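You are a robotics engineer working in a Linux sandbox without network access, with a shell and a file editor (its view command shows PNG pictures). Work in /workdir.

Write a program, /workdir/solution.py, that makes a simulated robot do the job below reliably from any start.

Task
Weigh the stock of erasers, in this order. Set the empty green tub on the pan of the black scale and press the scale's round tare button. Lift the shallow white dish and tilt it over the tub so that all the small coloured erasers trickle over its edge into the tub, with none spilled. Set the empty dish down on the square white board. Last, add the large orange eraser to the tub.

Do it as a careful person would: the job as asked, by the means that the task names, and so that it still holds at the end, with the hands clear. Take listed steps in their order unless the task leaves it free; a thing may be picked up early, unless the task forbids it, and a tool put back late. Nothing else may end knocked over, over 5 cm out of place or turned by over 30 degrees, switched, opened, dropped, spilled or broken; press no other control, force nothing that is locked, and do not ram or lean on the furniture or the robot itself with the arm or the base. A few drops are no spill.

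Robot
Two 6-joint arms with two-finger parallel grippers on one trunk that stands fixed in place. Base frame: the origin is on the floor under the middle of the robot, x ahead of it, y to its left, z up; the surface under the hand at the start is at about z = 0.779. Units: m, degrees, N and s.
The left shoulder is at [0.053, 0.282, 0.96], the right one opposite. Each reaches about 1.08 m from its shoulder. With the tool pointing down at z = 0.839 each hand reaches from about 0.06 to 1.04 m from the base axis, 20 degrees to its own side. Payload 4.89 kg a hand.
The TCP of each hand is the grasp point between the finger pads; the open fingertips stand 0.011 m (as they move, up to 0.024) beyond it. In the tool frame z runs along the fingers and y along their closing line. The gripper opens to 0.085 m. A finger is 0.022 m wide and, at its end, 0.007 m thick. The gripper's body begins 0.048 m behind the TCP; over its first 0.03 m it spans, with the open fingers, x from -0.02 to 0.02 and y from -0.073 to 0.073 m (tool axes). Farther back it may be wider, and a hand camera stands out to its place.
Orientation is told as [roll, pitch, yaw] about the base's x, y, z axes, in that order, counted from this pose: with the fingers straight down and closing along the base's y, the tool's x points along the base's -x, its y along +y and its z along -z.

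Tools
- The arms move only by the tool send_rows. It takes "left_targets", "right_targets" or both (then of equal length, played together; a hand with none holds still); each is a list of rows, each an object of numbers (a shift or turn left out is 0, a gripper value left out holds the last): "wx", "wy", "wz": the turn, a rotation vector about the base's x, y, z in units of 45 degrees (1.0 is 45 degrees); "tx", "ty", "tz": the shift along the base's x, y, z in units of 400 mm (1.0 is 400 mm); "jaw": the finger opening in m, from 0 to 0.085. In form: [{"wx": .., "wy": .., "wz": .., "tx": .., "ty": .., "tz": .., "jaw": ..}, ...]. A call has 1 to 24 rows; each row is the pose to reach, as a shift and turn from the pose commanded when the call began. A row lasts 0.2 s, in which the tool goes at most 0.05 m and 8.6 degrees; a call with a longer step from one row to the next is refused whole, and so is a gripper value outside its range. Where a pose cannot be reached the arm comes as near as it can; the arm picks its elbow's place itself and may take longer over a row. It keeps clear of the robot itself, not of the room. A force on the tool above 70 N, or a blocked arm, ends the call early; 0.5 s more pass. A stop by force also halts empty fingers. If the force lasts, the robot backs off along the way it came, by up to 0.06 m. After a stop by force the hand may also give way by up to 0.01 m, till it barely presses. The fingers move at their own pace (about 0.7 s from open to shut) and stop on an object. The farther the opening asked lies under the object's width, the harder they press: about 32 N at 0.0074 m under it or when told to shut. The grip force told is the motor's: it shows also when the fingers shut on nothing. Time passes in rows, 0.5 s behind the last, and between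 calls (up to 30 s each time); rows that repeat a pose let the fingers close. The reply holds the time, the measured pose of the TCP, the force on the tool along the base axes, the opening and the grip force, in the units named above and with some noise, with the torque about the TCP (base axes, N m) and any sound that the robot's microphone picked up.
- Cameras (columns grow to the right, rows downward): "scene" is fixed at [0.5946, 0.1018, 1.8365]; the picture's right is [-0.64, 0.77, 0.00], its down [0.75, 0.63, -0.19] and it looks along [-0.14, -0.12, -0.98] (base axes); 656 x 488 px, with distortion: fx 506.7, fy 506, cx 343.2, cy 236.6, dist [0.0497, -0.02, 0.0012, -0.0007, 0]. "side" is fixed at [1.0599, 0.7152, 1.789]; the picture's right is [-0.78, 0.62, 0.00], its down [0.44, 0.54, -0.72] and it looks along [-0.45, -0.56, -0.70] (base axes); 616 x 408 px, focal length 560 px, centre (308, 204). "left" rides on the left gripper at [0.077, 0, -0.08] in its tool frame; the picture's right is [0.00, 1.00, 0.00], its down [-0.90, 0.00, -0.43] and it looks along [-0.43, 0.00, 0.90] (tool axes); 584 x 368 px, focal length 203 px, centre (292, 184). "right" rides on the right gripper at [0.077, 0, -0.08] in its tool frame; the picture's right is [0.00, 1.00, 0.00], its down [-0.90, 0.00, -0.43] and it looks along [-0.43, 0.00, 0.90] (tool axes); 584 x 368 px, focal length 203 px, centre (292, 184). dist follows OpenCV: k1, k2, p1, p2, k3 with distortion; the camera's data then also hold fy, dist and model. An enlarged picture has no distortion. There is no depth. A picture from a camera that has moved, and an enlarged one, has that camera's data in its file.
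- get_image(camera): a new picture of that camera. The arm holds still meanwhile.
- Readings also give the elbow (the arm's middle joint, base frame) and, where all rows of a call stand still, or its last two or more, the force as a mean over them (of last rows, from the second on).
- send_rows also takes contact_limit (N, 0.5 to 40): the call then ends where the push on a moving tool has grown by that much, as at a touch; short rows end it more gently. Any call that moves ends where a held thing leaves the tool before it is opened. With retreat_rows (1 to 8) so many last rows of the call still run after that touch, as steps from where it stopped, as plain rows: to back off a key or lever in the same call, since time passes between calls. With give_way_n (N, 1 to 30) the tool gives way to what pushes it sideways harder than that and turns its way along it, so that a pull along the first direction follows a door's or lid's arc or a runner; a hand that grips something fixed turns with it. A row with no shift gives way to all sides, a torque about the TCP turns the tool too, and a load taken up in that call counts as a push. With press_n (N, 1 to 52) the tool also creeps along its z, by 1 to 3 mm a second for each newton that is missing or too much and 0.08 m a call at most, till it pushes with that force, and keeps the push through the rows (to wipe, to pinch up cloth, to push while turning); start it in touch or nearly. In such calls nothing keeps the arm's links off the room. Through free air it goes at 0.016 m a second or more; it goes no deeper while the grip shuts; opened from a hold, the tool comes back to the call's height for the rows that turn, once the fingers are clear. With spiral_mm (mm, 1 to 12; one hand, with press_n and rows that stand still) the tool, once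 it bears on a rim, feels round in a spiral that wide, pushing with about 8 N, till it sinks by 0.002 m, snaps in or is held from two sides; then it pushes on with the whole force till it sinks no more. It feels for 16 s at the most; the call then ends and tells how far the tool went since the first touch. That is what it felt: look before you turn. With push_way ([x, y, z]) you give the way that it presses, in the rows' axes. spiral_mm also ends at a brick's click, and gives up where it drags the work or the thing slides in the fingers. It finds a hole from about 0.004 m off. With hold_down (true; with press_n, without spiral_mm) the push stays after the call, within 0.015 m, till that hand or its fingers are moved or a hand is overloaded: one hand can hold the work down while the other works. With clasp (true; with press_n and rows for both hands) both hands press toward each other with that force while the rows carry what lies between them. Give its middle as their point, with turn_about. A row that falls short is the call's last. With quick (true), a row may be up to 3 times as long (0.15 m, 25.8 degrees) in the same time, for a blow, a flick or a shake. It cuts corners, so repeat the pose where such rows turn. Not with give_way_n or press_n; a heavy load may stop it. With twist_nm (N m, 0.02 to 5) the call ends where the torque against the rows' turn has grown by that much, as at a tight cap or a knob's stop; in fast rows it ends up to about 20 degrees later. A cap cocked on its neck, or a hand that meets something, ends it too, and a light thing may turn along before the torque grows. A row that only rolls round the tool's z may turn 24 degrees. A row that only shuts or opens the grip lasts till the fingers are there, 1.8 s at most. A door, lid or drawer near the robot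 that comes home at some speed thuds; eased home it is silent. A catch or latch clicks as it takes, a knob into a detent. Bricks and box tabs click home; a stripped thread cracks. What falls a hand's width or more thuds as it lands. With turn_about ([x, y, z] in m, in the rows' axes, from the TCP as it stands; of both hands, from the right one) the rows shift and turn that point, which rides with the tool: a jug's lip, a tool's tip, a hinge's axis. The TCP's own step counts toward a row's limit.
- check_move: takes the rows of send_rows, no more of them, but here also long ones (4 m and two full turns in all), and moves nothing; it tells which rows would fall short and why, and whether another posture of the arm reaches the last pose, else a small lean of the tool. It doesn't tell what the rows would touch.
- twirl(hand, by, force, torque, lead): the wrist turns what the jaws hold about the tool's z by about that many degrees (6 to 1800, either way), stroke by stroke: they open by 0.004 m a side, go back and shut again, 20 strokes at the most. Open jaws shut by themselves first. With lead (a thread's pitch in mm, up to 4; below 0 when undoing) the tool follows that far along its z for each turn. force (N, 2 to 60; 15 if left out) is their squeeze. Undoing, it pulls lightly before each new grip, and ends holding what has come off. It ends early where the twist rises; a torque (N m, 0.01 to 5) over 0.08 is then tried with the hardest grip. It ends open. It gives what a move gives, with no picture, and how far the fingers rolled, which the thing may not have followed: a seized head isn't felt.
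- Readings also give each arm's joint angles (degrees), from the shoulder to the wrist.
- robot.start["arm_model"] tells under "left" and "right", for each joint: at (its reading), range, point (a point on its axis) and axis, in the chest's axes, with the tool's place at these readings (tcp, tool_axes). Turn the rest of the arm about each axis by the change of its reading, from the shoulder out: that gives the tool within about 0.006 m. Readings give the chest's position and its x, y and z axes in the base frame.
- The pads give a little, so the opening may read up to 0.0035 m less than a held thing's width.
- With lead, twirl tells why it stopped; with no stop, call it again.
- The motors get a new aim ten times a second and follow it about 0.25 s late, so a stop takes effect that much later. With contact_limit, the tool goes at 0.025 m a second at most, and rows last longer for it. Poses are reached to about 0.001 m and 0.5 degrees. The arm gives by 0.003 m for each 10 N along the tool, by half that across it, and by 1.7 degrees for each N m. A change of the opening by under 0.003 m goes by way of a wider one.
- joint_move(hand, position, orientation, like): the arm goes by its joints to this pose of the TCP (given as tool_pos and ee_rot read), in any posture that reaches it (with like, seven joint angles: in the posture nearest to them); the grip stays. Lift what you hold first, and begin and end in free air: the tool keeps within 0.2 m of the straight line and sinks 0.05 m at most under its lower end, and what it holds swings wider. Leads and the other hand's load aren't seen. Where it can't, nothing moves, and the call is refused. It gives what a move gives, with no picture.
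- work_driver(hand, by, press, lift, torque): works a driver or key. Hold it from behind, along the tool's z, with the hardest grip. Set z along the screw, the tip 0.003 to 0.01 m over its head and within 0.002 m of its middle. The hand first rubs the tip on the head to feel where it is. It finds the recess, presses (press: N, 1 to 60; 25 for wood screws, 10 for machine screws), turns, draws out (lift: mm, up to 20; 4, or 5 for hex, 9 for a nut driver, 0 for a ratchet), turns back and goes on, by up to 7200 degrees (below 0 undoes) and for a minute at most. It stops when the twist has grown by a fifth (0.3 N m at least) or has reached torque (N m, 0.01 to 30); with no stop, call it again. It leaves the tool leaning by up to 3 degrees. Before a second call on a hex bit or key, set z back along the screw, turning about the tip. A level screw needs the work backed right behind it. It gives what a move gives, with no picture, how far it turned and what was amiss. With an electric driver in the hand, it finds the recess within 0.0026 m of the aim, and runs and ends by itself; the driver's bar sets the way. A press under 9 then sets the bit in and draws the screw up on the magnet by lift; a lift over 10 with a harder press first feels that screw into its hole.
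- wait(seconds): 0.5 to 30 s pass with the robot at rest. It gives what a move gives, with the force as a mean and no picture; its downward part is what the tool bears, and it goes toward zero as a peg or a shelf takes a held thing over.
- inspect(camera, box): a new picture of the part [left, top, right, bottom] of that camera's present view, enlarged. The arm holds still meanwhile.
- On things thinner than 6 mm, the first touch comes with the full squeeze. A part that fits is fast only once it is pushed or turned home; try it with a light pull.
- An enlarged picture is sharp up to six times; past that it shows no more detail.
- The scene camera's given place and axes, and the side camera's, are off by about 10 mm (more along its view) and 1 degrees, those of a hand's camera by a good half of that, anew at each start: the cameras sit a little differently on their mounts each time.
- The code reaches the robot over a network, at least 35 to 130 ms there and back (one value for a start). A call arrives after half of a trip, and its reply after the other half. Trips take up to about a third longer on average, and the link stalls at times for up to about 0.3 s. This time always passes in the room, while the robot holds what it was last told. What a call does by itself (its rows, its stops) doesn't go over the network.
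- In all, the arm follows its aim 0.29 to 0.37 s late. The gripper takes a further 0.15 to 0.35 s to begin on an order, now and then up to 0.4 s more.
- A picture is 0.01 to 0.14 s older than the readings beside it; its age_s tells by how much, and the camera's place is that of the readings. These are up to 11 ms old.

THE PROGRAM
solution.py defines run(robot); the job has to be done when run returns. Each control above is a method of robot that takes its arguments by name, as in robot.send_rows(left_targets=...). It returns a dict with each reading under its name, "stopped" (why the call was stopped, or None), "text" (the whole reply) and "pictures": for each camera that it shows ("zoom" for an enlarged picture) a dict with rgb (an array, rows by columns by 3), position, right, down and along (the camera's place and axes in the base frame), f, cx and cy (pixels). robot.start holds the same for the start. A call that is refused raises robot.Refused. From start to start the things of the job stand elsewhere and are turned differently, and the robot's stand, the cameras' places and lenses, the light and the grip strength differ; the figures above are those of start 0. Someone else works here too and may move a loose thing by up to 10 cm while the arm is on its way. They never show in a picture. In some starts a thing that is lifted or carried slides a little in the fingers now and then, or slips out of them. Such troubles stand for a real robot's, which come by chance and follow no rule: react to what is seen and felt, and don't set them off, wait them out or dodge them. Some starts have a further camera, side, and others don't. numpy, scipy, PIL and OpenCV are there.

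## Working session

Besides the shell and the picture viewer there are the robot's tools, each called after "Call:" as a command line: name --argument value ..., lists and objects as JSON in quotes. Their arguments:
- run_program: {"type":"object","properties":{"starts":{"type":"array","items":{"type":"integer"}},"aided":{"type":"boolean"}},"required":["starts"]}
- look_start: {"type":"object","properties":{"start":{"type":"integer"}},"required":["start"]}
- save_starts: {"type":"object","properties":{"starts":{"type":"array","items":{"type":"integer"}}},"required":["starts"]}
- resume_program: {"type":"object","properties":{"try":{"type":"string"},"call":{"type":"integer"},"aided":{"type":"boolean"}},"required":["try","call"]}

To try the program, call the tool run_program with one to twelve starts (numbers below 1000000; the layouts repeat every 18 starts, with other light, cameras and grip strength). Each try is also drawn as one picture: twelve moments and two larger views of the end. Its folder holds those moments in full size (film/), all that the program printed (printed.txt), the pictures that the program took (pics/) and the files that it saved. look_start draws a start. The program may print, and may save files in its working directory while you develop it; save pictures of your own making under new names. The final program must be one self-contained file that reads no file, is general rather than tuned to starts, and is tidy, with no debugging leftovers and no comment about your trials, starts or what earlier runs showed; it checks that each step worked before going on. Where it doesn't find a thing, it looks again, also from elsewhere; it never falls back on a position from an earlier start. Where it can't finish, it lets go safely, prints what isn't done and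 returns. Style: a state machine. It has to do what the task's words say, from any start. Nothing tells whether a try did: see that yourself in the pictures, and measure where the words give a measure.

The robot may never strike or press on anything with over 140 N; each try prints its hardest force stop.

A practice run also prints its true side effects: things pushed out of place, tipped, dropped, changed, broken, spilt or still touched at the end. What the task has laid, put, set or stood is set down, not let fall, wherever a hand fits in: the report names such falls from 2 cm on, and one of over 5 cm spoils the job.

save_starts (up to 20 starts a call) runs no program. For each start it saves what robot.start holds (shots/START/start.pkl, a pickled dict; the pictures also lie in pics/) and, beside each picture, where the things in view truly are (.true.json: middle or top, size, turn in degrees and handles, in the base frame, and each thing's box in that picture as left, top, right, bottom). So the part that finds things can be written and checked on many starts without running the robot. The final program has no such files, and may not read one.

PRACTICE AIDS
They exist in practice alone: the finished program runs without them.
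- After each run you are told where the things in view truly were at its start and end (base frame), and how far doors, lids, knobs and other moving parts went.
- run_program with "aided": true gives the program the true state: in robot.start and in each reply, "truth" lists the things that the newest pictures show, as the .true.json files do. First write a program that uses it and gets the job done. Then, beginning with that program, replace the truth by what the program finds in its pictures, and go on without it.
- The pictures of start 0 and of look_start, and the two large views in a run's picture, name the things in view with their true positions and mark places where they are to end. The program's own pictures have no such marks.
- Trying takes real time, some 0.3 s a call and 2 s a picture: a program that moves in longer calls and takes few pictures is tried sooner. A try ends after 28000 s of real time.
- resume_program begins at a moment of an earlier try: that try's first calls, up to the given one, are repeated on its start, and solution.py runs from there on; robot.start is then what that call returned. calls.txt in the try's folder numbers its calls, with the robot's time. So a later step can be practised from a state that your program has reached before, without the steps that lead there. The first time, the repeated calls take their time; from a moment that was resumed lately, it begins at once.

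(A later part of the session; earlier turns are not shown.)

View /workdir/v/a.png

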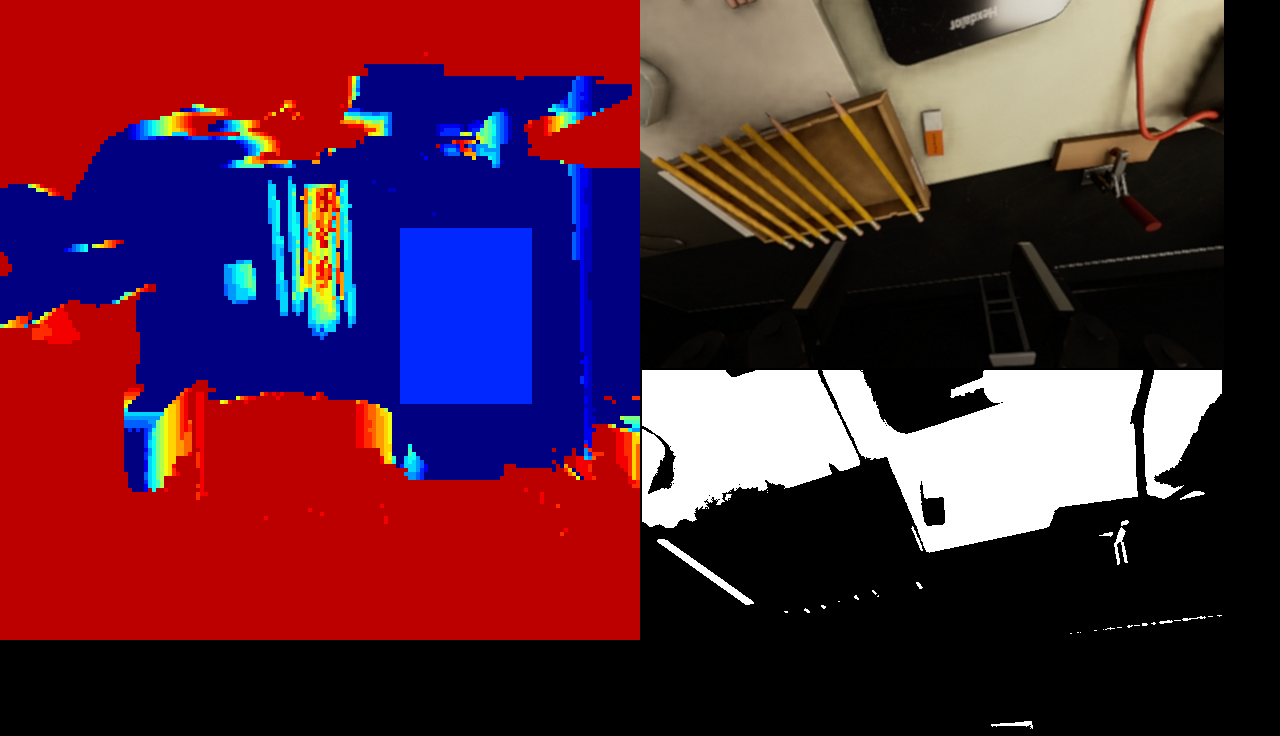

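```bash
cd /workdir && ls && wc -l src/*.py dev_tail.py && cat src/a_head.py src/b_view.py
```

```text
build.sh
built.py
cal004.pkl
dev.py
dev_tail.py
e1.py
kin.py
mont.py
pics
proto.py
runs
shots
solution.py
src
start0
t_cal.py
t_cam.py
t_clut.py
t_col.py
t_dim.py
t_feat.py
t_find.py
t_geo.py
t_held.py
t_mos.py
tab.py
v
  131 src/a_head.py
  133 src/b_view.py
  105 src/c_fit.py
  147 src/d_things.py
   81 src/e_plan.py
   90 src/f_arm.py
  439 src/g_job.py
   58 dev_tail.py
 1184 total
"""Weigh the stock of erasers: tub on the scale, tare, pour the dish, put it away, add the large eraser.

The left arm does the work and sees with its hand camera; the right arm stays out of the way.
Lengths are in metres and angles in degrees, in the base frame unless a name says otherwise.
"""
from collections import Counter
from dataclasses import dataclass
from enum import Enum, auto
from functools import partial
from itertools import product
from typing import Callable

import cv2
import numpy as np
from scipy import ndimage
from scipy.optimize import least_squares
from scipy.spatial import cKDTree
from scipy.spatial.transform import Rotation

UP = np.array([0.0, 0.0, 1.0])
FINGERS_DOWN = np.diag([-1.0, 1.0, -1.0])


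# ---------------------------------------------------------------- geometry

def turn(vector):
    """The rotation matrix of a rotation vector."""
    return Rotation.from_rotvec(vector, degrees=True).as_matrix()


def turn_between(start, end):
    return Rotation.from_matrix(end @ start.T).as_rotvec(degrees=True)


def heading(angle):
    return np.array([np.cos(np.radians(angle)), np.sin(np.radians(angle)), 0.0])


def bearing(vector):
    return np.degrees(np.arctan2(vector[1], vector[0]))


def wrap(angle, period=360):
    return (angle + period / 2) % period - period / 2


@dataclass(frozen=True)
class Pose:
    """A place and a set of axes (as columns)."""
    at: np.ndarray
    axes: np.ndarray

    @staticmethod
    def level(at, yaw=0.0):
        return Pose(np.array(at, float), turn(UP * yaw))

    @staticmethod
    def tool(at, yaw=0.0, lean=0.0):
        """Fingers down, turned by yaw; a positive lean swings them toward the camera's side."""
        return Pose(np.array(at, float), turn(UP * yaw) @ turn([0, lean, 0]) @ FINGERS_DOWN)

    def __matmul__(self, other):
        return Pose(self.at + self.axes @ other.at, self.axes @ other.axes)

    def __add__(self, shift):
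        return Pose(self.at + shift, self.axes)

    def inverse(self):
        return Pose(-self.axes.T @ self.at, self.axes.T)

    def place(self, points):
        return np.asarray(points) @ self.axes.T + self.at

    def nudged(self, step):
        """Shifted by step[:3] and turned by step[3:], both in its own axes."""
        return self @ Pose(np.array(step[:3], float), turn(step[3:]))

    @property
    def yaw(self):
        return bearing(self.axes[:, 0])

    @property
    def tilt(self):
        return np.degrees(np.arccos(np.clip(self.axes[2, 2], -1, 1)))


def outline(length, width, radius, middle=(0, 0, 0), spacing=0.004):
    """Points and outward normals along a rounded rectangle whose length lies along x."""
    points, normals = [], []
    for quarter in range(4):
        out, on = heading(90 * quarter), heading(90 * quarter + 90)
        reach, half = (length / 2, width / 2) if quarter % 2 == 0 else (width / 2, length / 2)
        for along in np.linspace(radius - half, half - radius, max(2, round(2 * half / spacing))):
            points.append(out * reach + on * along)
            normals.append(out)
        for angle in (22.5, 45, 67.5):
            normals.append(heading(90 * quarter + angle))
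            points.append(out * (reach - radius) + on * (half - radius) + normals[-1] * radius)
    return np.array(points) + middle, np.array(normals)


def block(low, high):
    return np.array(list(product(*zip(low, high))), float)


def fingertip(opening):
    """How far the fingertips stand beyond the TCP: they swing on an arc as they shut."""
    link = 0.057
    return 0.024 - link + np.sqrt(link ** 2 - (opening / 2 - 0.005) ** 2)


def gripper_parts(opening):
    """The corners of convex pieces that together cover the gripper, in the tool frame."""
    tip, gap = fingertip(opening), opening / 2
    pad = block((-0.011, gap, tip - 0.038), (0.011, gap + 0.008, tip))
    joint = np.r_[block((-0.014, gap, tip - 0.038), (0.014, gap + 0.012, tip - 0.033)),
                  block((-0.02, gap, tip - 0.058), (0.02, gap + 0.031, tip - 0.046))]
    link = np.r_[joint[8:], block((-0.02, 0.005, -0.095), (0.02, 0.07, -0.08))]
    finger = [pad, joint, link]
    palm = block((-0.034, -0.04, -0.14), (0.034, 0.04, -0.062))
    return finger + [part * [1, -1, 1] for part in finger] + [palm]


def hand_points(opening):
    """Points all over the gripper and its camera, in the tool frame."""
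    camera = block((0.034, -0.018, -0.11), (0.1, 0.018, -0.072))
    plug = block((-0.055, -0.018, -0.15), (-0.034, 0.018, -0.11))
    shares = np.linspace(0, 0.5, 5)[:, None, None, None]
    points = [(part[:, None] * shares + part * (1 - shares)).reshape(-1, 3)
              for part in gripper_parts(opening) + [camera, plug]]
    return np.unique(np.round(np.concatenate(points) / 0.003), axis=0) * 0.003


# ---------------------------------------------------------------- pictures

@dataclass(frozen=True)
class Grid:
    """A patch of a level plane, cut into cells: rows run along x and columns along y."""
    corner: np.ndarray
    cell: float
    shape: tuple

    @staticmethod
    def around(middle, reach, cell):
        count = round(2 * reach / cell) + 1
        return Grid(np.array(middle, float) - [reach, reach, 0], cell, (count, count))

    def point(self, rows, columns):
        return self.corner + np.stack([rows, columns, np.zeros_like(rows)], -1) * self.cell

    def points(self):
        return self.point(*np.indices(self.shape))

    def read(self, values, points, outside):
        index = np.moveaxis((points - self.corner)[..., :2] / self.cell, -1, 0)
        return ndimage.map_coordinates(values, index, order=1, cval=outside)


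class View:
    """A picture with its camera, and which of its pixels the gripper leaves open."""

    def __init__(self, picture, correction=np.zeros(6), tool=None, opening=0.0):
        self.rgb = np.asarray(picture["rgb"], np.float32)[..., :3] / 255
        red, green, blue = cv2.split(self.rgb)
        self.hue, self.saturation, self.value = cv2.split(cv2.cvtColor(self.rgb, cv2.COLOR_RGB2HSV))
        self.channels = {"light": np.log(blue + 0.05),
                         "white": np.log((blue + 0.05) / (green + 0.05)),
                         "pink": np.log((red + 0.05) * (blue + 0.05) / (green + 0.05) ** 2),
                         "orange": red - green,
                         "green": np.minimum(np.minimum(green - red, 2 * (green - blue)), 0.1)}
        axes = np.column_stack([picture["right"], picture["down"], picture["along"]])
        self.nominal = Pose(np.array(picture["position"], float), Rotation.from_matrix(axes).as_matrix())
        self.camera = self.nominal.nudged(correction)
        self.focus = np.array([picture["f"], picture.get("fy", picture["f"])], float)
        self.centre = np.array([picture["cx"], picture["cy"]], float) - 0.5
        self.lens = np.array(picture.get("dist", np.zeros(5)), float)
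        self.open = np.zeros(self.rgb.shape[:2], np.float32)
        self.open[2:-2, 2:-2] = 1
        if tool is not None:
            for part in gripper_parts(opening):
                self.cover(tool.place(part))

    def project(self, points):
        local = (np.asarray(points) - self.camera.at) @ self.camera.axes
        flat = np.clip(local[..., :2] / np.maximum(local[..., 2:], 1e-4), -8, 8)
        if self.lens.any():
            k1, k2, p1, p2, k3 = self.lens
            square = np.minimum((flat ** 2).sum(-1, keepdims=True), 1.0)
            skew = np.array([p2, p1])
            flat = (flat * (1 + square * (k1 + square * (k2 + square * k3)) + 2 * (flat @ skew)[..., None])
                    + square * skew)
        return flat * self.focus + self.centre

    def sample(self, image, points):
        pixels = self.project(points).astype(np.float32)
        return cv2.remap(image, pixels, None, cv2.INTER_LINEAR, borderMode=cv2.BORDER_CONSTANT)

    def tinted(self, hue, spread, saturation, value):
        """The pixels of about this hue that are at least so saturated and so light."""
        return (np.abs(wrap(self.hue - hue)) < spread) & (self.saturation > saturation) & (self.value > value)

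    def pale(self):
        """1 where an open pixel is as light and colourless as the desk, the board or the dish, else 0."""
        return self.open * ((self.saturation < 0.34) & (self.value > 0.4 * np.percentile(self.value, 95)))

    def shadow(self, points, margin=0):
        """The pixels within the convex outline of these points."""
        mask = np.zeros(self.open.shape, np.uint8)
        hull = cv2.convexHull(np.round(self.project(points)).astype(np.int32))
        cv2.fillConvexPoly(mask, hull, 1)
        if margin:
            cv2.polylines(mask, [hull], True, 1, 2 * margin + 1)
        return mask > 0

    def cover(self, points):
        self.open[self.shadow(points, margin=5)] = 0


def mount_correction(views, middle):
    """The hand camera's true seat on the gripper, from marks seen in several hand poses.

    Returns the step from the given camera pose to the true one, and how many marks agree with it.
    """
    grid = Grid.around(middle, 0.33, 0.0012)
    plane = grid.points()
    maps, seen = [], []
    for view in views:
        light = np.log(view.sample(view.rgb.mean(2), plane) + 0.03)
        detail = cv2.GaussianBlur(light, (0, 0), 1.0) - cv2.GaussianBlur(light, (0, 0), 8)
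        maps.append(np.clip(128 + 130 * detail, 0, 255).astype(np.uint8))
        seen.append(ndimage.minimum_filter(view.sample(view.open, plane), 21))
    marks = cv2.goodFeaturesToTrack(maps[0], 400, 0.02, 7, mask=(seen[0] > 0.5).astype(np.uint8), blockSize=7)
    if marks is None:
        return np.zeros(6), 0
    sights, good = [], []
    for view, picture, visible in zip(views, maps, seen):
        there, ok, _ = cv2.calcOpticalFlowPyrLK(maps[0], picture, marks, None, winSize=(15, 15), maxLevel=3)
        back, _, _ = cv2.calcOpticalFlowPyrLK(picture, maps[0], there, None, winSize=(15, 15), maxLevel=3)
        points = grid.point(there[:, 0, 1], there[:, 0, 0])
        good.append((ok[:, 0] > 0) & (np.abs(back - marks).max((1, 2)) < 0.5) & (grid.read(visible, points, 0) > 0.5))
        sight = (points - view.camera.at) @ view.camera.axes
        sights.append(sight / np.linalg.norm(sight, axis=1, keepdims=True))
    keep = np.sum(good, 0) >= 3
    sights, good = np.array(sights)[:, keep], np.array(good)[:, keep]
    if keep.sum() < 12:
        return np.zeros(6), 0

    def misses(step, weights):
        cameras = [view.nominal.nudged(step) for view in views]
        rays = np.array([sight @ camera.axes.T for sight, camera in zip(sights, cameras)])
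        eyes = np.array([camera.at for camera in cameras])[:, None]
        across = (np.eye(3) - rays[..., None] * rays[..., None, :]) * weights[..., None, None]
        spots = np.linalg.solve(across.sum(0) + 1e-9 * np.eye(3), (across @ eyes[..., None]).sum(0))[..., 0]
        return np.cross(rays, spots - eyes) / np.linalg.norm(spots - eyes, axis=-1, keepdims=True)

    spread = np.array([0.005] * 3 + [0.6] * 3)
    step, weights = np.zeros(6), good.astype(float)
    for tolerance in (0.02, 0.008, 0.004, 0.002, 0.002):
        def residuals(step):
            return np.r_[(misses(step, weights) * np.sqrt(weights)[..., None]).ravel() / 0.002, step / spread]
        step = least_squares(residuals, step, x_scale=spread).x
        miss = np.linalg.norm(misses(step, weights), axis=-1)
        weights = good / (1 + (miss / tolerance) ** 2) ** 2
    return step, int((np.sum(good & (miss < 0.004), 0) >= 3).sum())
```

```bash
cd /workdir && cat src/c_fit.py src/d_things.py
```

```text
# ---------------------------------------------------------------- fitting shapes to pictures

LEVEL = np.array([0.05, 0.05, 0, 0, 0, 30.0])
ANY_HEIGHT = np.array([0.05, 0.05, 0.01, 0, 0, 30.0])


@dataclass(frozen=True)
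class Shape:
    """How a thing shows in one channel: lines(eye) gives points and directions, the brighter side on their left."""
    channel: str
    contrast: float
    lines: Callable
    ridge: bool = False


@dataclass(frozen=True)
class Match:
    pose: Pose
    seen: float      # the share of the shape's lines that is in view
    agree: float     # the share of those that the picture bears out


def ring(edge, drop, eye):
    """The lines round a light slab: along its top, or drop lower where the eye sees that side."""
    points, normals = edge
    side_shows = (normals * (eye - points)).sum(1) > 0
    return points - np.outer(side_shows * drop, UP), np.cross(UP, normals)


def silhouette(corners, eye):
    """The outline of a convex body as seen from the eye."""
    sights = (corners - eye) @ Rotation.align_vectors([corners.mean(0) - eye], [UP])[0].as_matrix()
    flat = sights[:, :2] / np.maximum(sights[:, 2:], 1e-4)
    loop = corners[cv2.convexHull(flat.astype(np.float32), clockwise=True, returnPoints=False)[:, 0]]
    sides = np.roll(loop, -1, 0) - loop
    ends = np.cumsum(np.linalg.norm(sides, axis=1))
    stations = (np.arange(100) + 0.5) / 100 * ends[-1]
    side = np.searchsorted(ends, stations)
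    along = sides[side] / np.linalg.norm(sides[side], axis=1, keepdims=True)
    return loop[side] + sides[side] - along * (ends[side] - stations)[:, None], along


def trace(view, shape, pose, reach):
    """Search up to reach pixels across each line of the shape for the edge in the picture."""
    eye = pose.inverse().place(view.camera.at)
    points, along = shape.lines(eye)
    across = np.cross(along, points - eye)
    across /= np.linalg.norm(across, axis=1, keepdims=True)
    pixel = np.linalg.norm(points - eye, axis=1) / view.focus[0]
    offsets = np.linspace(-1, 1, 65) * (reach + 4)
    probes = pose.place(points[:, None] + (across * pixel[:, None])[:, None] * offsets[:, None])
    blur = max(1.0, reach / 10) / (offsets[1] - offsets[0])
    order = 2 if shape.ridge else 1
    profile = view.sample(view.channels[shape.channel], probes)
    response = ndimage.gaussian_filter1d(profile, blur, 1, order, mode="nearest") * (-blur ** 2 if shape.ridge else blur)
    free = ndimage.minimum_filter1d(view.sample(view.open, probes), int(4 * blur) | 1, 1) > 0.9
    best = np.argmax(response * free * np.exp(-0.5 * (offsets / reach) ** 2), 1)
    found = (response * free)[np.arange(len(points)), best] > shape.contrast
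    return np.column_stack([points, across, pixel, offsets[best], found, free[:, 32]])


def fit(views, shape, pose, freedom=LEVEL, reach=12):
    """Pull the pose onto the shape's lines in the pictures; freedom says how far it may go each way."""
    for span in np.geomspace(reach, 2, 7).tolist() + [2, 2]:
        rows = np.concatenate([trace(view, shape, pose, span) for view in views])
        points, across, (pixel, offset, found, free) = rows[:, :3], rows[:, 3:6], rows[:, 6:].T
        effect = np.c_[across, np.radians(np.cross(points, across))] * freedom / pixel[:, None]
        step = np.zeros(6)
        for tolerance in (span, span / 2, span / 3):
            weights = found * free / (1 + ((effect @ step - offset) / tolerance) ** 2) ** 2
            step = np.linalg.solve(effect.T * weights @ effect + np.eye(6) * span ** 2, effect.T * weights @ offset)
        pose = pose.nudged(step * freedom)
    close = np.abs(effect @ step - offset) < 1.5
    return Match(pose, free.mean(), (found * free * close).sum() / max(free.sum(), 1))


def best_fit(views, shape, guesses, freedom=LEVEL, reach=12, seen=0.5, agree=0.7):
    """The pose that the pictures bear out best among the guesses, or None if they bear out none."""
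    matches = [fit(views, shape, guess, freedom, reach) for guess in guesses]
    matches = [match for match in matches if match.seen >= seen and match.agree >= agree]
    return max(matches, key=lambda match: match.agree).pose if matches else None


def sweep(grid, values, points, weights, turns, count=4):
    """The level poses at which the weighted points gather the most from a map, best first."""
    reach = int(np.linalg.norm(points[:, :2], axis=1).max() / grid.cell) + 1
    scores = []
    for yaw in turns:
        kernel = np.zeros((2 * reach + 1,) * 2, np.float32)
        cells = np.round(points @ turn(UP * yaw).T / grid.cell).astype(int) + reach
        np.add.at(kernel, (cells[:, 0], cells[:, 1]), weights)
        scores.append(cv2.filter2D(values, -1, kernel, borderType=cv2.BORDER_CONSTANT))
    scores = np.array(scores)
    peaks = np.argwhere(scores == ndimage.maximum_filter(scores, 7, mode=("wrap", "nearest", "nearest")))
    peaks = peaks[np.argsort(-scores[tuple(peaks.T)])[:count]]
    return [Pose.level(grid.point(row, column), turns[index]) for index, row, column in peaks]


def blobs(grid, mask, smallest, largest):
    """The middles of the mask's patches whose area lies between the two sizes, largest first."""
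    _, _, stats, middles = cv2.connectedComponentsWithStats(mask.astype(np.uint8))
    areas = stats[1:, cv2.CC_STAT_AREA] * grid.cell ** 2
    return [grid.point(*middles[1 + index, ::-1]) for index in np.argsort(-areas) if smallest <= areas[index] <= largest]


# ---------------------------------------------------------------- the things of the job
# Each thing's frame has x along its length and its origin in the middle of its top.

TUB_SIZE = np.array([0.115, 0.085, 0.055])
TUB_BODY = np.r_[outline(0.115, 0.085, 0.012)[0], outline(0.099, 0.069, 0.009, -UP * 0.055)[0]]
TUB = Shape("green", 0.006, partial(silhouette, TUB_BODY))

DISH_SIZE = np.array([0.1, 0.075, 0.02])
DISH_BODY = np.r_[outline(0.1, 0.075, 0.012)[0], outline(0.1, 0.075, 0.012, -UP * 0.02)[0]]
DISH_RIM = outline(0.098, 0.073, 0.011)
DISH = Shape("light", 0.012, partial(ring, DISH_RIM, 0.0), ridge=True)

ERASER_SIZE = np.array([0.062, 0.022, 0.012])
ERASER_BODY = block((-0.031, -0.011, -0.012), (0.031, 0.011, 0))
SLEEVE_MIDDLE = np.array([-0.0105, 0, 0])
SLEEVE_EDGE = outline(0.0385, 0.0226, 0.0005, SLEEVE_MIDDLE, spacing=0.002)
SLEEVE_COLOUR = (24, 8, 0.5, 0.3)
SLEEVE = Shape("orange", 0.025, partial(ring, SLEEVE_EDGE, 0.011 * (np.abs(SLEEVE_EDGE[1][:, 1]) > 0.99)))

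SMALL_ERASER_COLOURS = {"pink": (2, 18, 0.2, 0.25), "orange": (33, 9, 0.5, 0.3),
                        "green": (110, 20, 0.22, 0.3), "blue": (205, 25, 0.15, 0.25)}

SCALE_SIZE = np.array([0.22, 0.168, 0.018])
PAN_MIDDLE = np.array([0.018, 0, 0])
DISPLAY_MIDDLE = np.array([-0.086, 0, 0])
BUTTON_TOP = np.array([-0.086, -0.055, 0.003])
SCALE_EDGE = outline(0.22, 0.168, 0.02, spacing=0.008)
DISPLAY_EDGE = outline(0.026, 0.062, 0.0005, DISPLAY_MIDDLE, spacing=0.002)


def scale_lines(eye):
    body, display = ring(SCALE_EDGE, 0.014, eye), ring(DISPLAY_EDGE, 0.0, eye)
    return np.r_[body[0], display[0]], np.r_[-body[1], display[1]]


SCALE = Shape("light", 0.04, scale_lines)
DISPLAY = Shape("light", 0.04, partial(ring, DISPLAY_EDGE, 0.0))

BOARD_SIDE = 0.305
BOARD = Shape("light", 0.02, partial(ring, outline(BOARD_SIDE, BOARD_SIDE, 0.001, spacing=0.008), 0.0))

WORK_MIDDLE = np.array([0.65, 0.0, 0.0])


def work_area(height, cell):
    return Grid.around(WORK_MIDDLE + UP * height, 0.6, cell)


def mosaic(views, images, grid):
    """The mean of one image a view on the grid, and 0 where no view reaches."""
    seen = np.array([view.sample(view.open, grid.points()) > 0.9 for view in views])
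    values = np.array([view.sample(image, grid.points()) for view, image in zip(views, images)])
    return ((values * seen).sum(0) / np.maximum(seen.sum(0), 1)).astype(np.float32)


def find_scale(views, height):
    """A black slab with a pale desk round it and a light display at one end."""
    grid = work_area(height, 0.004)
    border, body = outline(0.24, 0.188, 0.03)[0], outline(0.2, 0.148, 0.01)[0]
    display = outline(0.012, 0.046, 0.001, DISPLAY_MIDDLE)[0]
    weights = np.r_[np.ones(len(border)), -np.ones(len(body)), np.ones(len(display))]
    pale = mosaic(views, [2 * view.pale() - 1 for view in views], grid)
    guesses = sweep(grid, pale, np.r_[border, body, display], weights, range(0, 360, 5))
    scale = best_fit(views, SCALE, guesses, ANY_HEIGHT, reach=6, seen=0.4)
    return scale and fit(views, DISPLAY, scale, np.array([0.01, 0.01, 0.01, 0, 0, 0]), reach=3).pose


def display_text_width(view, scale):
    """How wide the text on the scale's display is, or None where it can't be made out."""
    along, across = np.meshgrid(np.arange(-0.027, 0.0271, 0.0005), np.arange(-0.007, 0.0071, 0.0005))
    points = scale.place(DISPLAY_MIDDLE + np.stack([across, along, np.zeros_like(along)], -1))
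    light = view.sample(view.channels["light"], points)
    ink = (ndimage.grey_closing(light, (1, 21)) - light).max(0)
    if view.sample(view.open, points).min() < 0.9 or ink.max() < 0.1:
        return None
    return np.ptp(along[0, ink > 0.3 * ink.max()])


def find_board(views, desk):
    """A pale square that is less yellow-green than the desk."""
    grid = work_area(desk + 0.02, 0.004)
    pale = mosaic(views, [view.pale() for view in views], grid)
    tint = mosaic(views, [view.channels["pink"] * view.pale() for view in views], grid) / np.maximum(pale, 0.01)
    dark = mosaic(views, [np.float32(view.value < 0.4 * np.percentile(view.value, 95)) for view in views], grid)
    white = pale * np.clip((tint - np.percentile(tint[pale > 0.9], [15, 90]).mean()) / 0.02, -1, 1) - dark
    border = outline(BOARD_SIDE + 0.016, BOARD_SIDE + 0.016, 0.001)[0]
    body = np.concatenate([outline(side, side, 0.001)[0] for side in (0.289, 0.2, 0.1)])
    weights = np.r_[-np.ones(len(border)), np.ones(len(body))]
    guesses = sweep(grid, np.float32(white), np.r_[border, body], weights, range(0, 90, 2), count=1)
    return best_fit(views, BOARD, guesses, ANY_HEIGHT, reach=5, seen=0.3, agree=0.5)


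def find_tub(view, floor):
    grid = work_area(floor + TUB_SIZE[2] / 2, 0.003)
    green = view.sample(view.channels["green"] * view.open, grid.points()) > 0.03
    guesses = [Pose.level(middle + UP * TUB_SIZE[2] / 2, yaw)
               for middle in blobs(grid, green, 0.003, 0.08)[:2] for yaw in (0, 45, 90, 135)]
    return best_fit([view], TUB, guesses, ANY_HEIGHT, reach=40, seen=0.6, agree=0.8)


def find_small_erasers(view, floor):
    """The colour and place of each patch of a small eraser's colour and size."""
    grid = work_area(floor + 0.008, 0.0015)
    return [(name, middle) for name, colour in SMALL_ERASER_COLOURS.items()
            for middle in blobs(grid, view.sample(view.open * view.tinted(*colour), grid.points()) > 0.5, 0.00015, 0.0011)]


def find_dish(view, floor, near):
    """A light rim, within a hand's breadth of the given place."""
    grid = Grid.around([*near[:2], floor + DISH_SIZE[2]], 0.16, 0.0015)
    pale, light = view.sample(view.pale(), grid.points()), view.sample(view.channels["light"], grid.points())
    ridges = np.clip(cv2.GaussianBlur(light, (0, 0), 1) - cv2.GaussianBlur(light, (0, 0), 3), 0, 0.03) * pale
    rim, wall = DISH_RIM[0], outline(0.088, 0.063, 0.006)[0]
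    weights = np.r_[np.ones(len(rim)), np.full(len(wall), -0.5)]
    guesses = sweep(grid, ridges, np.r_[rim, wall], weights, range(0, 180, 4))
    guesses = [guess for guess in guesses if grid.read(pale, guess.place(rim), 0).mean() > 0.6]
    return best_fit([view], DISH, guesses, ANY_HEIGHT, reach=4, seen=0.6, agree=0.85)


def find_full_dish(view, floor):
    spots = np.array([middle for name, middle in find_small_erasers(view, floor) if name != "orange"]).reshape(-1, 3)
    company = (np.linalg.norm(spots[:, None] - spots, axis=2) < DISH_SIZE[0]).sum(1)
    dish = find_dish(view, floor, spots[np.argmax(company)]) if len(spots) else None
    return dish if dish is not None and inside(dish, DISH_SIZE, spots).any() else None


def find_eraser(view, floor):
    """An orange sleeve with a white end sticking out of it."""
    grid = work_area(floor + ERASER_SIZE[2] / 2, 0.0015)
    orange = view.sample(view.open * view.tinted(*SLEEVE_COLOUR), grid.points()) > 0.5
    bare = outline(0.012, 0.01, 0.001, (0.02, 0, 0))[0][None]
    for middle in blobs(grid, orange, 0.0004, 0.002):
        guesses = [Pose.level(middle + UP * ERASER_SIZE[2] / 2, yaw).nudged([*-SLEEVE_MIDDLE, 0, 0, 0]) for yaw in (0, 60, 120)]
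        pose = best_fit([view], SLEEVE, guesses, LEVEL, reach=10, seen=0.8, agree=0.85)
        if pose is not None:
            ends = [pose, pose.nudged([*2 * SLEEVE_MIDDLE, 0, 0, 180])]
            white = [view.sample((view.channels["white"] + 1) * view.pale(), end.place(bare)).mean() for end in ends]
            if max(white) > 0.6 and abs(white[0] - white[1]) > 0.02:
                return ends[int(np.argmax(white))]
    return None


def inside(pose, size, points, margin=0.0):
    """Which points lie over or under the thing's outline, widened by the margin."""
    return (np.abs(pose.inverse().place(points)[..., :2]) < size[:2] / 2 + margin).all(-1)
```

```bash
cd /workdir && cat src/e_plan.py src/f_arm.py
```

```text
# ---------------------------------------------------------------- grips and the room they need

@dataclass(frozen=True)
class Grip:
    hand: Pose          # the tool in the thing's frame
    opening: float      # the fingers' gap on the way in
    squeeze: float      # the gap asked for while holding
    width: float        # the gap that shows that the thing is held
    cost: float = 0.0


def tub_grips():
    """Pinch the middle of one wall, slanted as the wall is."""
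    for quarter, side, (lean, cost) in product(range(4), (-90, 90), ((-25, 0), (-5, 2))):
        out = heading(90 * quarter)
        hand = Pose.tool(out * (TUB_SIZE[quarter % 2] / 2 - 0.0015) - UP * 0.006, 90 * quarter + side, lean)
        yield Grip(Pose(hand.at, turn(np.cross(UP, out) * 5.5) @ hand.axes), 0.04, 0.0, 0.003, cost)


def dish_grips():
    """Span the dish from one end with a low hand, so that it can pour over the other end."""
    for end in (0, 180):
        yield Grip(Pose.tool(-heading(end) * 0.025 - UP * 0.001, end + 180, 55), 0.085, 0.06, DISH_SIZE[1])


def eraser_grips():
    """Span the eraser across or along, with the fingertips just off the desk."""
    for quarter, lean in product(range(4), (-20, -5, 10)):
        width, slant = ERASER_SIZE[1 - quarter % 2], np.radians(lean)
        height = fingertip(width) * np.cos(slant) + 0.011 * abs(np.sin(slant)) + 0.0025 - ERASER_SIZE[2]
        hand = Pose.tool(heading(90 * quarter) * 0.012 * np.sin(slant) + UP * height, 90 * quarter, lean)
        yield Grip(hand, width + 0.02, 0.0, width, 2 * (quarter % 2) + (lean + 20) / 30)


@dataclass(frozen=True, eq=False)
class Thing:
    name: str
    size: np.ndarray
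    body: np.ndarray
    shape: Shape
    grips: tuple


THE_TUB = Thing("tub", TUB_SIZE, TUB_BODY, TUB, tuple(tub_grips()))
THE_DISH = Thing("dish", DISH_SIZE, DISH_BODY, DISH, tuple(dish_grips()))
THE_ERASER = Thing("large eraser", ERASER_SIZE, ERASER_BODY, SLEEVE, tuple(eraser_grips()))


class Clutter:
    """The space just over the desk through which no picture has yet shown a bare, pale surface."""

    def __init__(self, desk, scale):
        self.points = np.concatenate([work_area(desk + rise, 0.005).points() for rise in np.arange(0.005, 0.09, 0.005)])
        self.scale = inside(scale, SCALE_SIZE, self.points) & (self.points[..., 2] < scale.at[2] + 0.002)
        self.unknown = ~inside(scale, SCALE_SIZE, self.points, margin=0.01)

    def carve(self, view):
        self.unknown &= view.sample(cv2.erode(view.pale(), None), self.points) < 0.5

    def around(self, thing, pose, others):
        """A search tree of all that may stand near the thing, with the other things' points."""
        taken = (self.unknown | self.scale) & ~inside(pose, thing.size, self.points, margin=0.012)
        taken &= np.linalg.norm(self.points - pose.at, axis=-1) < 0.25
        return cKDTree(np.concatenate([self.points[taken], *others]))


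def dish_spots(view, board, shoulder):
    """Poses for the dish on the bare part of the board, the roomiest and nearest first."""
    grid = Grid.around([0, 0, 0], BOARD_SIDE / 2, 0.002)
    bare = np.pad(view.sample(view.pale(), board.place(grid.points())) > 0.5, 1)
    room = ndimage.distance_transform_edt(bare)[1:-1, 1:-1] * grid.cell
    footprint = np.r_[outline(0.1, 0.1, 0.02, spacing=0.01)[0], outline(0.04, 0.04, 0.01, spacing=0.01)[0]]
    spots = []
    for middle, (swing, cost) in product(board.place(grid.points()[::8, ::8].reshape(-1, 3)), ((65, 0), (40, 0.002))):
        spot = Pose.level(middle + UP * DISH_SIZE[2], bearing(middle - shoulder) + swing)
        gap = grid.read(room, board.inverse().place(spot.place(footprint)), 0).min()
        if gap > 0.004:
            spots.append((cost + 0.05 * np.linalg.norm(middle - shoulder) - min(gap, 0.025), spot))
    return [spot for _, spot in sorted(spots, key=lambda entry: entry[0])]


# ---------------------------------------------------------------- the arm

class Setback(Exception):
    """A step has not worked; the state machine decides how to go on."""


class Dropped(Setback):
    """The fingers no longer hold what they carried."""


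def tilt_and_yaw(axes):
    """A tool's orientation as a tilt (a rotation vector's x and y) after a yaw; blending these keeps the wrist unwound."""
    tilt = Rotation.align_vectors([axes[:, 2]], [-UP])[0].as_rotvec(degrees=True)
    return np.r_[tilt[:2], bearing((turn(-tilt) @ axes @ FINGERS_DOWN)[:, 0])]


def line(start, end, step, swing=7.0):
    """Poses from start to end, at most step metres and swing degrees apart."""
    first, last = tilt_and_yaw(start.axes), tilt_and_yaw(end.axes)
    count = int(np.ceil(max(np.linalg.norm(end.at - start.at) / step, np.linalg.norm(last - first) / swing, 1)))
    angles = np.linspace(first, last, count + 1)[1:]
    places = np.linspace(start.at, end.at, count + 1)[1:]
    return [Pose(at, turn([x, y, 0]) @ turn(UP * yaw) @ FINGERS_DOWN) for at, (x, y, yaw) in zip(places, angles)]


def close_to(pose, other, shift, angle):
    return np.linalg.norm(pose.at - other.at) < shift and np.linalg.norm(turn_between(pose.axes, other.axes)) < angle


class Arm:
    def __init__(self, robot, hand):
        self.robot, self.hand, self.reply = robot, hand, robot.start
        self.aim = self.pose
        self.shoulder = np.add(robot.start["arm_model"][hand]["point"][0], robot.start["chest position"])

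    @property
    def pose(self):
        axes = Rotation.from_euler("xyz", self.reply[self.hand + "_ee_rot"], degrees=True).as_matrix() @ FINGERS_DOWN
        return Pose(np.array(self.reply[self.hand + "_tool_pos"], float), axes)

    @property
    def opening(self):
        return self.reply[self.hand + "_grip_width"]

    def targets(self, poses, jaw=None):
        rows = [dict(zip(("tx", "ty", "tz", "wx", "wy", "wz"),
                         np.r_[(pose.at - self.aim.at) / 0.4, turn_between(self.aim.axes, pose.axes) / 45].tolist()))
                for pose in poses]
        return {self.hand + "_targets": rows if jaw is None else [dict(row, jaw=float(jaw)) for row in rows]}

    def play(self, poses, jaw=None, contact_limit=None):
        """Run through the poses and come to rest; tells whether a touch ended the move early."""
        poses = list(poses) + [poses[-1]] * 2
        options = {"contact_limit": contact_limit} if contact_limit else {}
        for first in range(0, len(poses), 24):
            part = poses[first:first + 24]
            self.reply = self.robot.send_rows(**self.targets(part, jaw), **options)
            stopped = self.reply["stopped"]
            self.aim = self.pose if stopped else part[-1]
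            if stopped and "left the tool" in stopped:
                raise Dropped("it slipped out of the fingers")
            if stopped and not contact_limit:
                raise Setback("the arm was stopped: " + stopped)
            if stopped:
                return True
        if not close_to(self.pose, self.aim, 0.008, 4):
            raise Setback("the arm fell short of its aim")
        self.aim = self.pose
        return False

    def move(self, *goals, step=0.025, jaw=None):
        legs = zip((self.aim,) + goals, goals)
        self.play([pose for start, end in legs for pose in line(start, end, step)], jaw)

    def feel(self, goal, step=0.0015, force=3):
        """Creep toward the goal; tells whether something was touched on the way."""
        return self.play(line(self.aim, goal, step), contact_limit=force)

    def set_jaw(self, opening):
        self.play([self.aim], jaw=opening)

    def over(self, goal, height):
        """The way to the goal at no less than this height."""
        return [pose + UP * max(0.0, height - pose.at[2]) for pose in (self.aim, goal)] + [goal]

    def reaches(self, goals):
        poses = [pose for start, end in zip([self.aim] + goals, goals) for pose in line(start, end, 0.3, 60)]
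        return "every row is in reach" in self.robot.check_move(**self.targets(poses))["text"]
```

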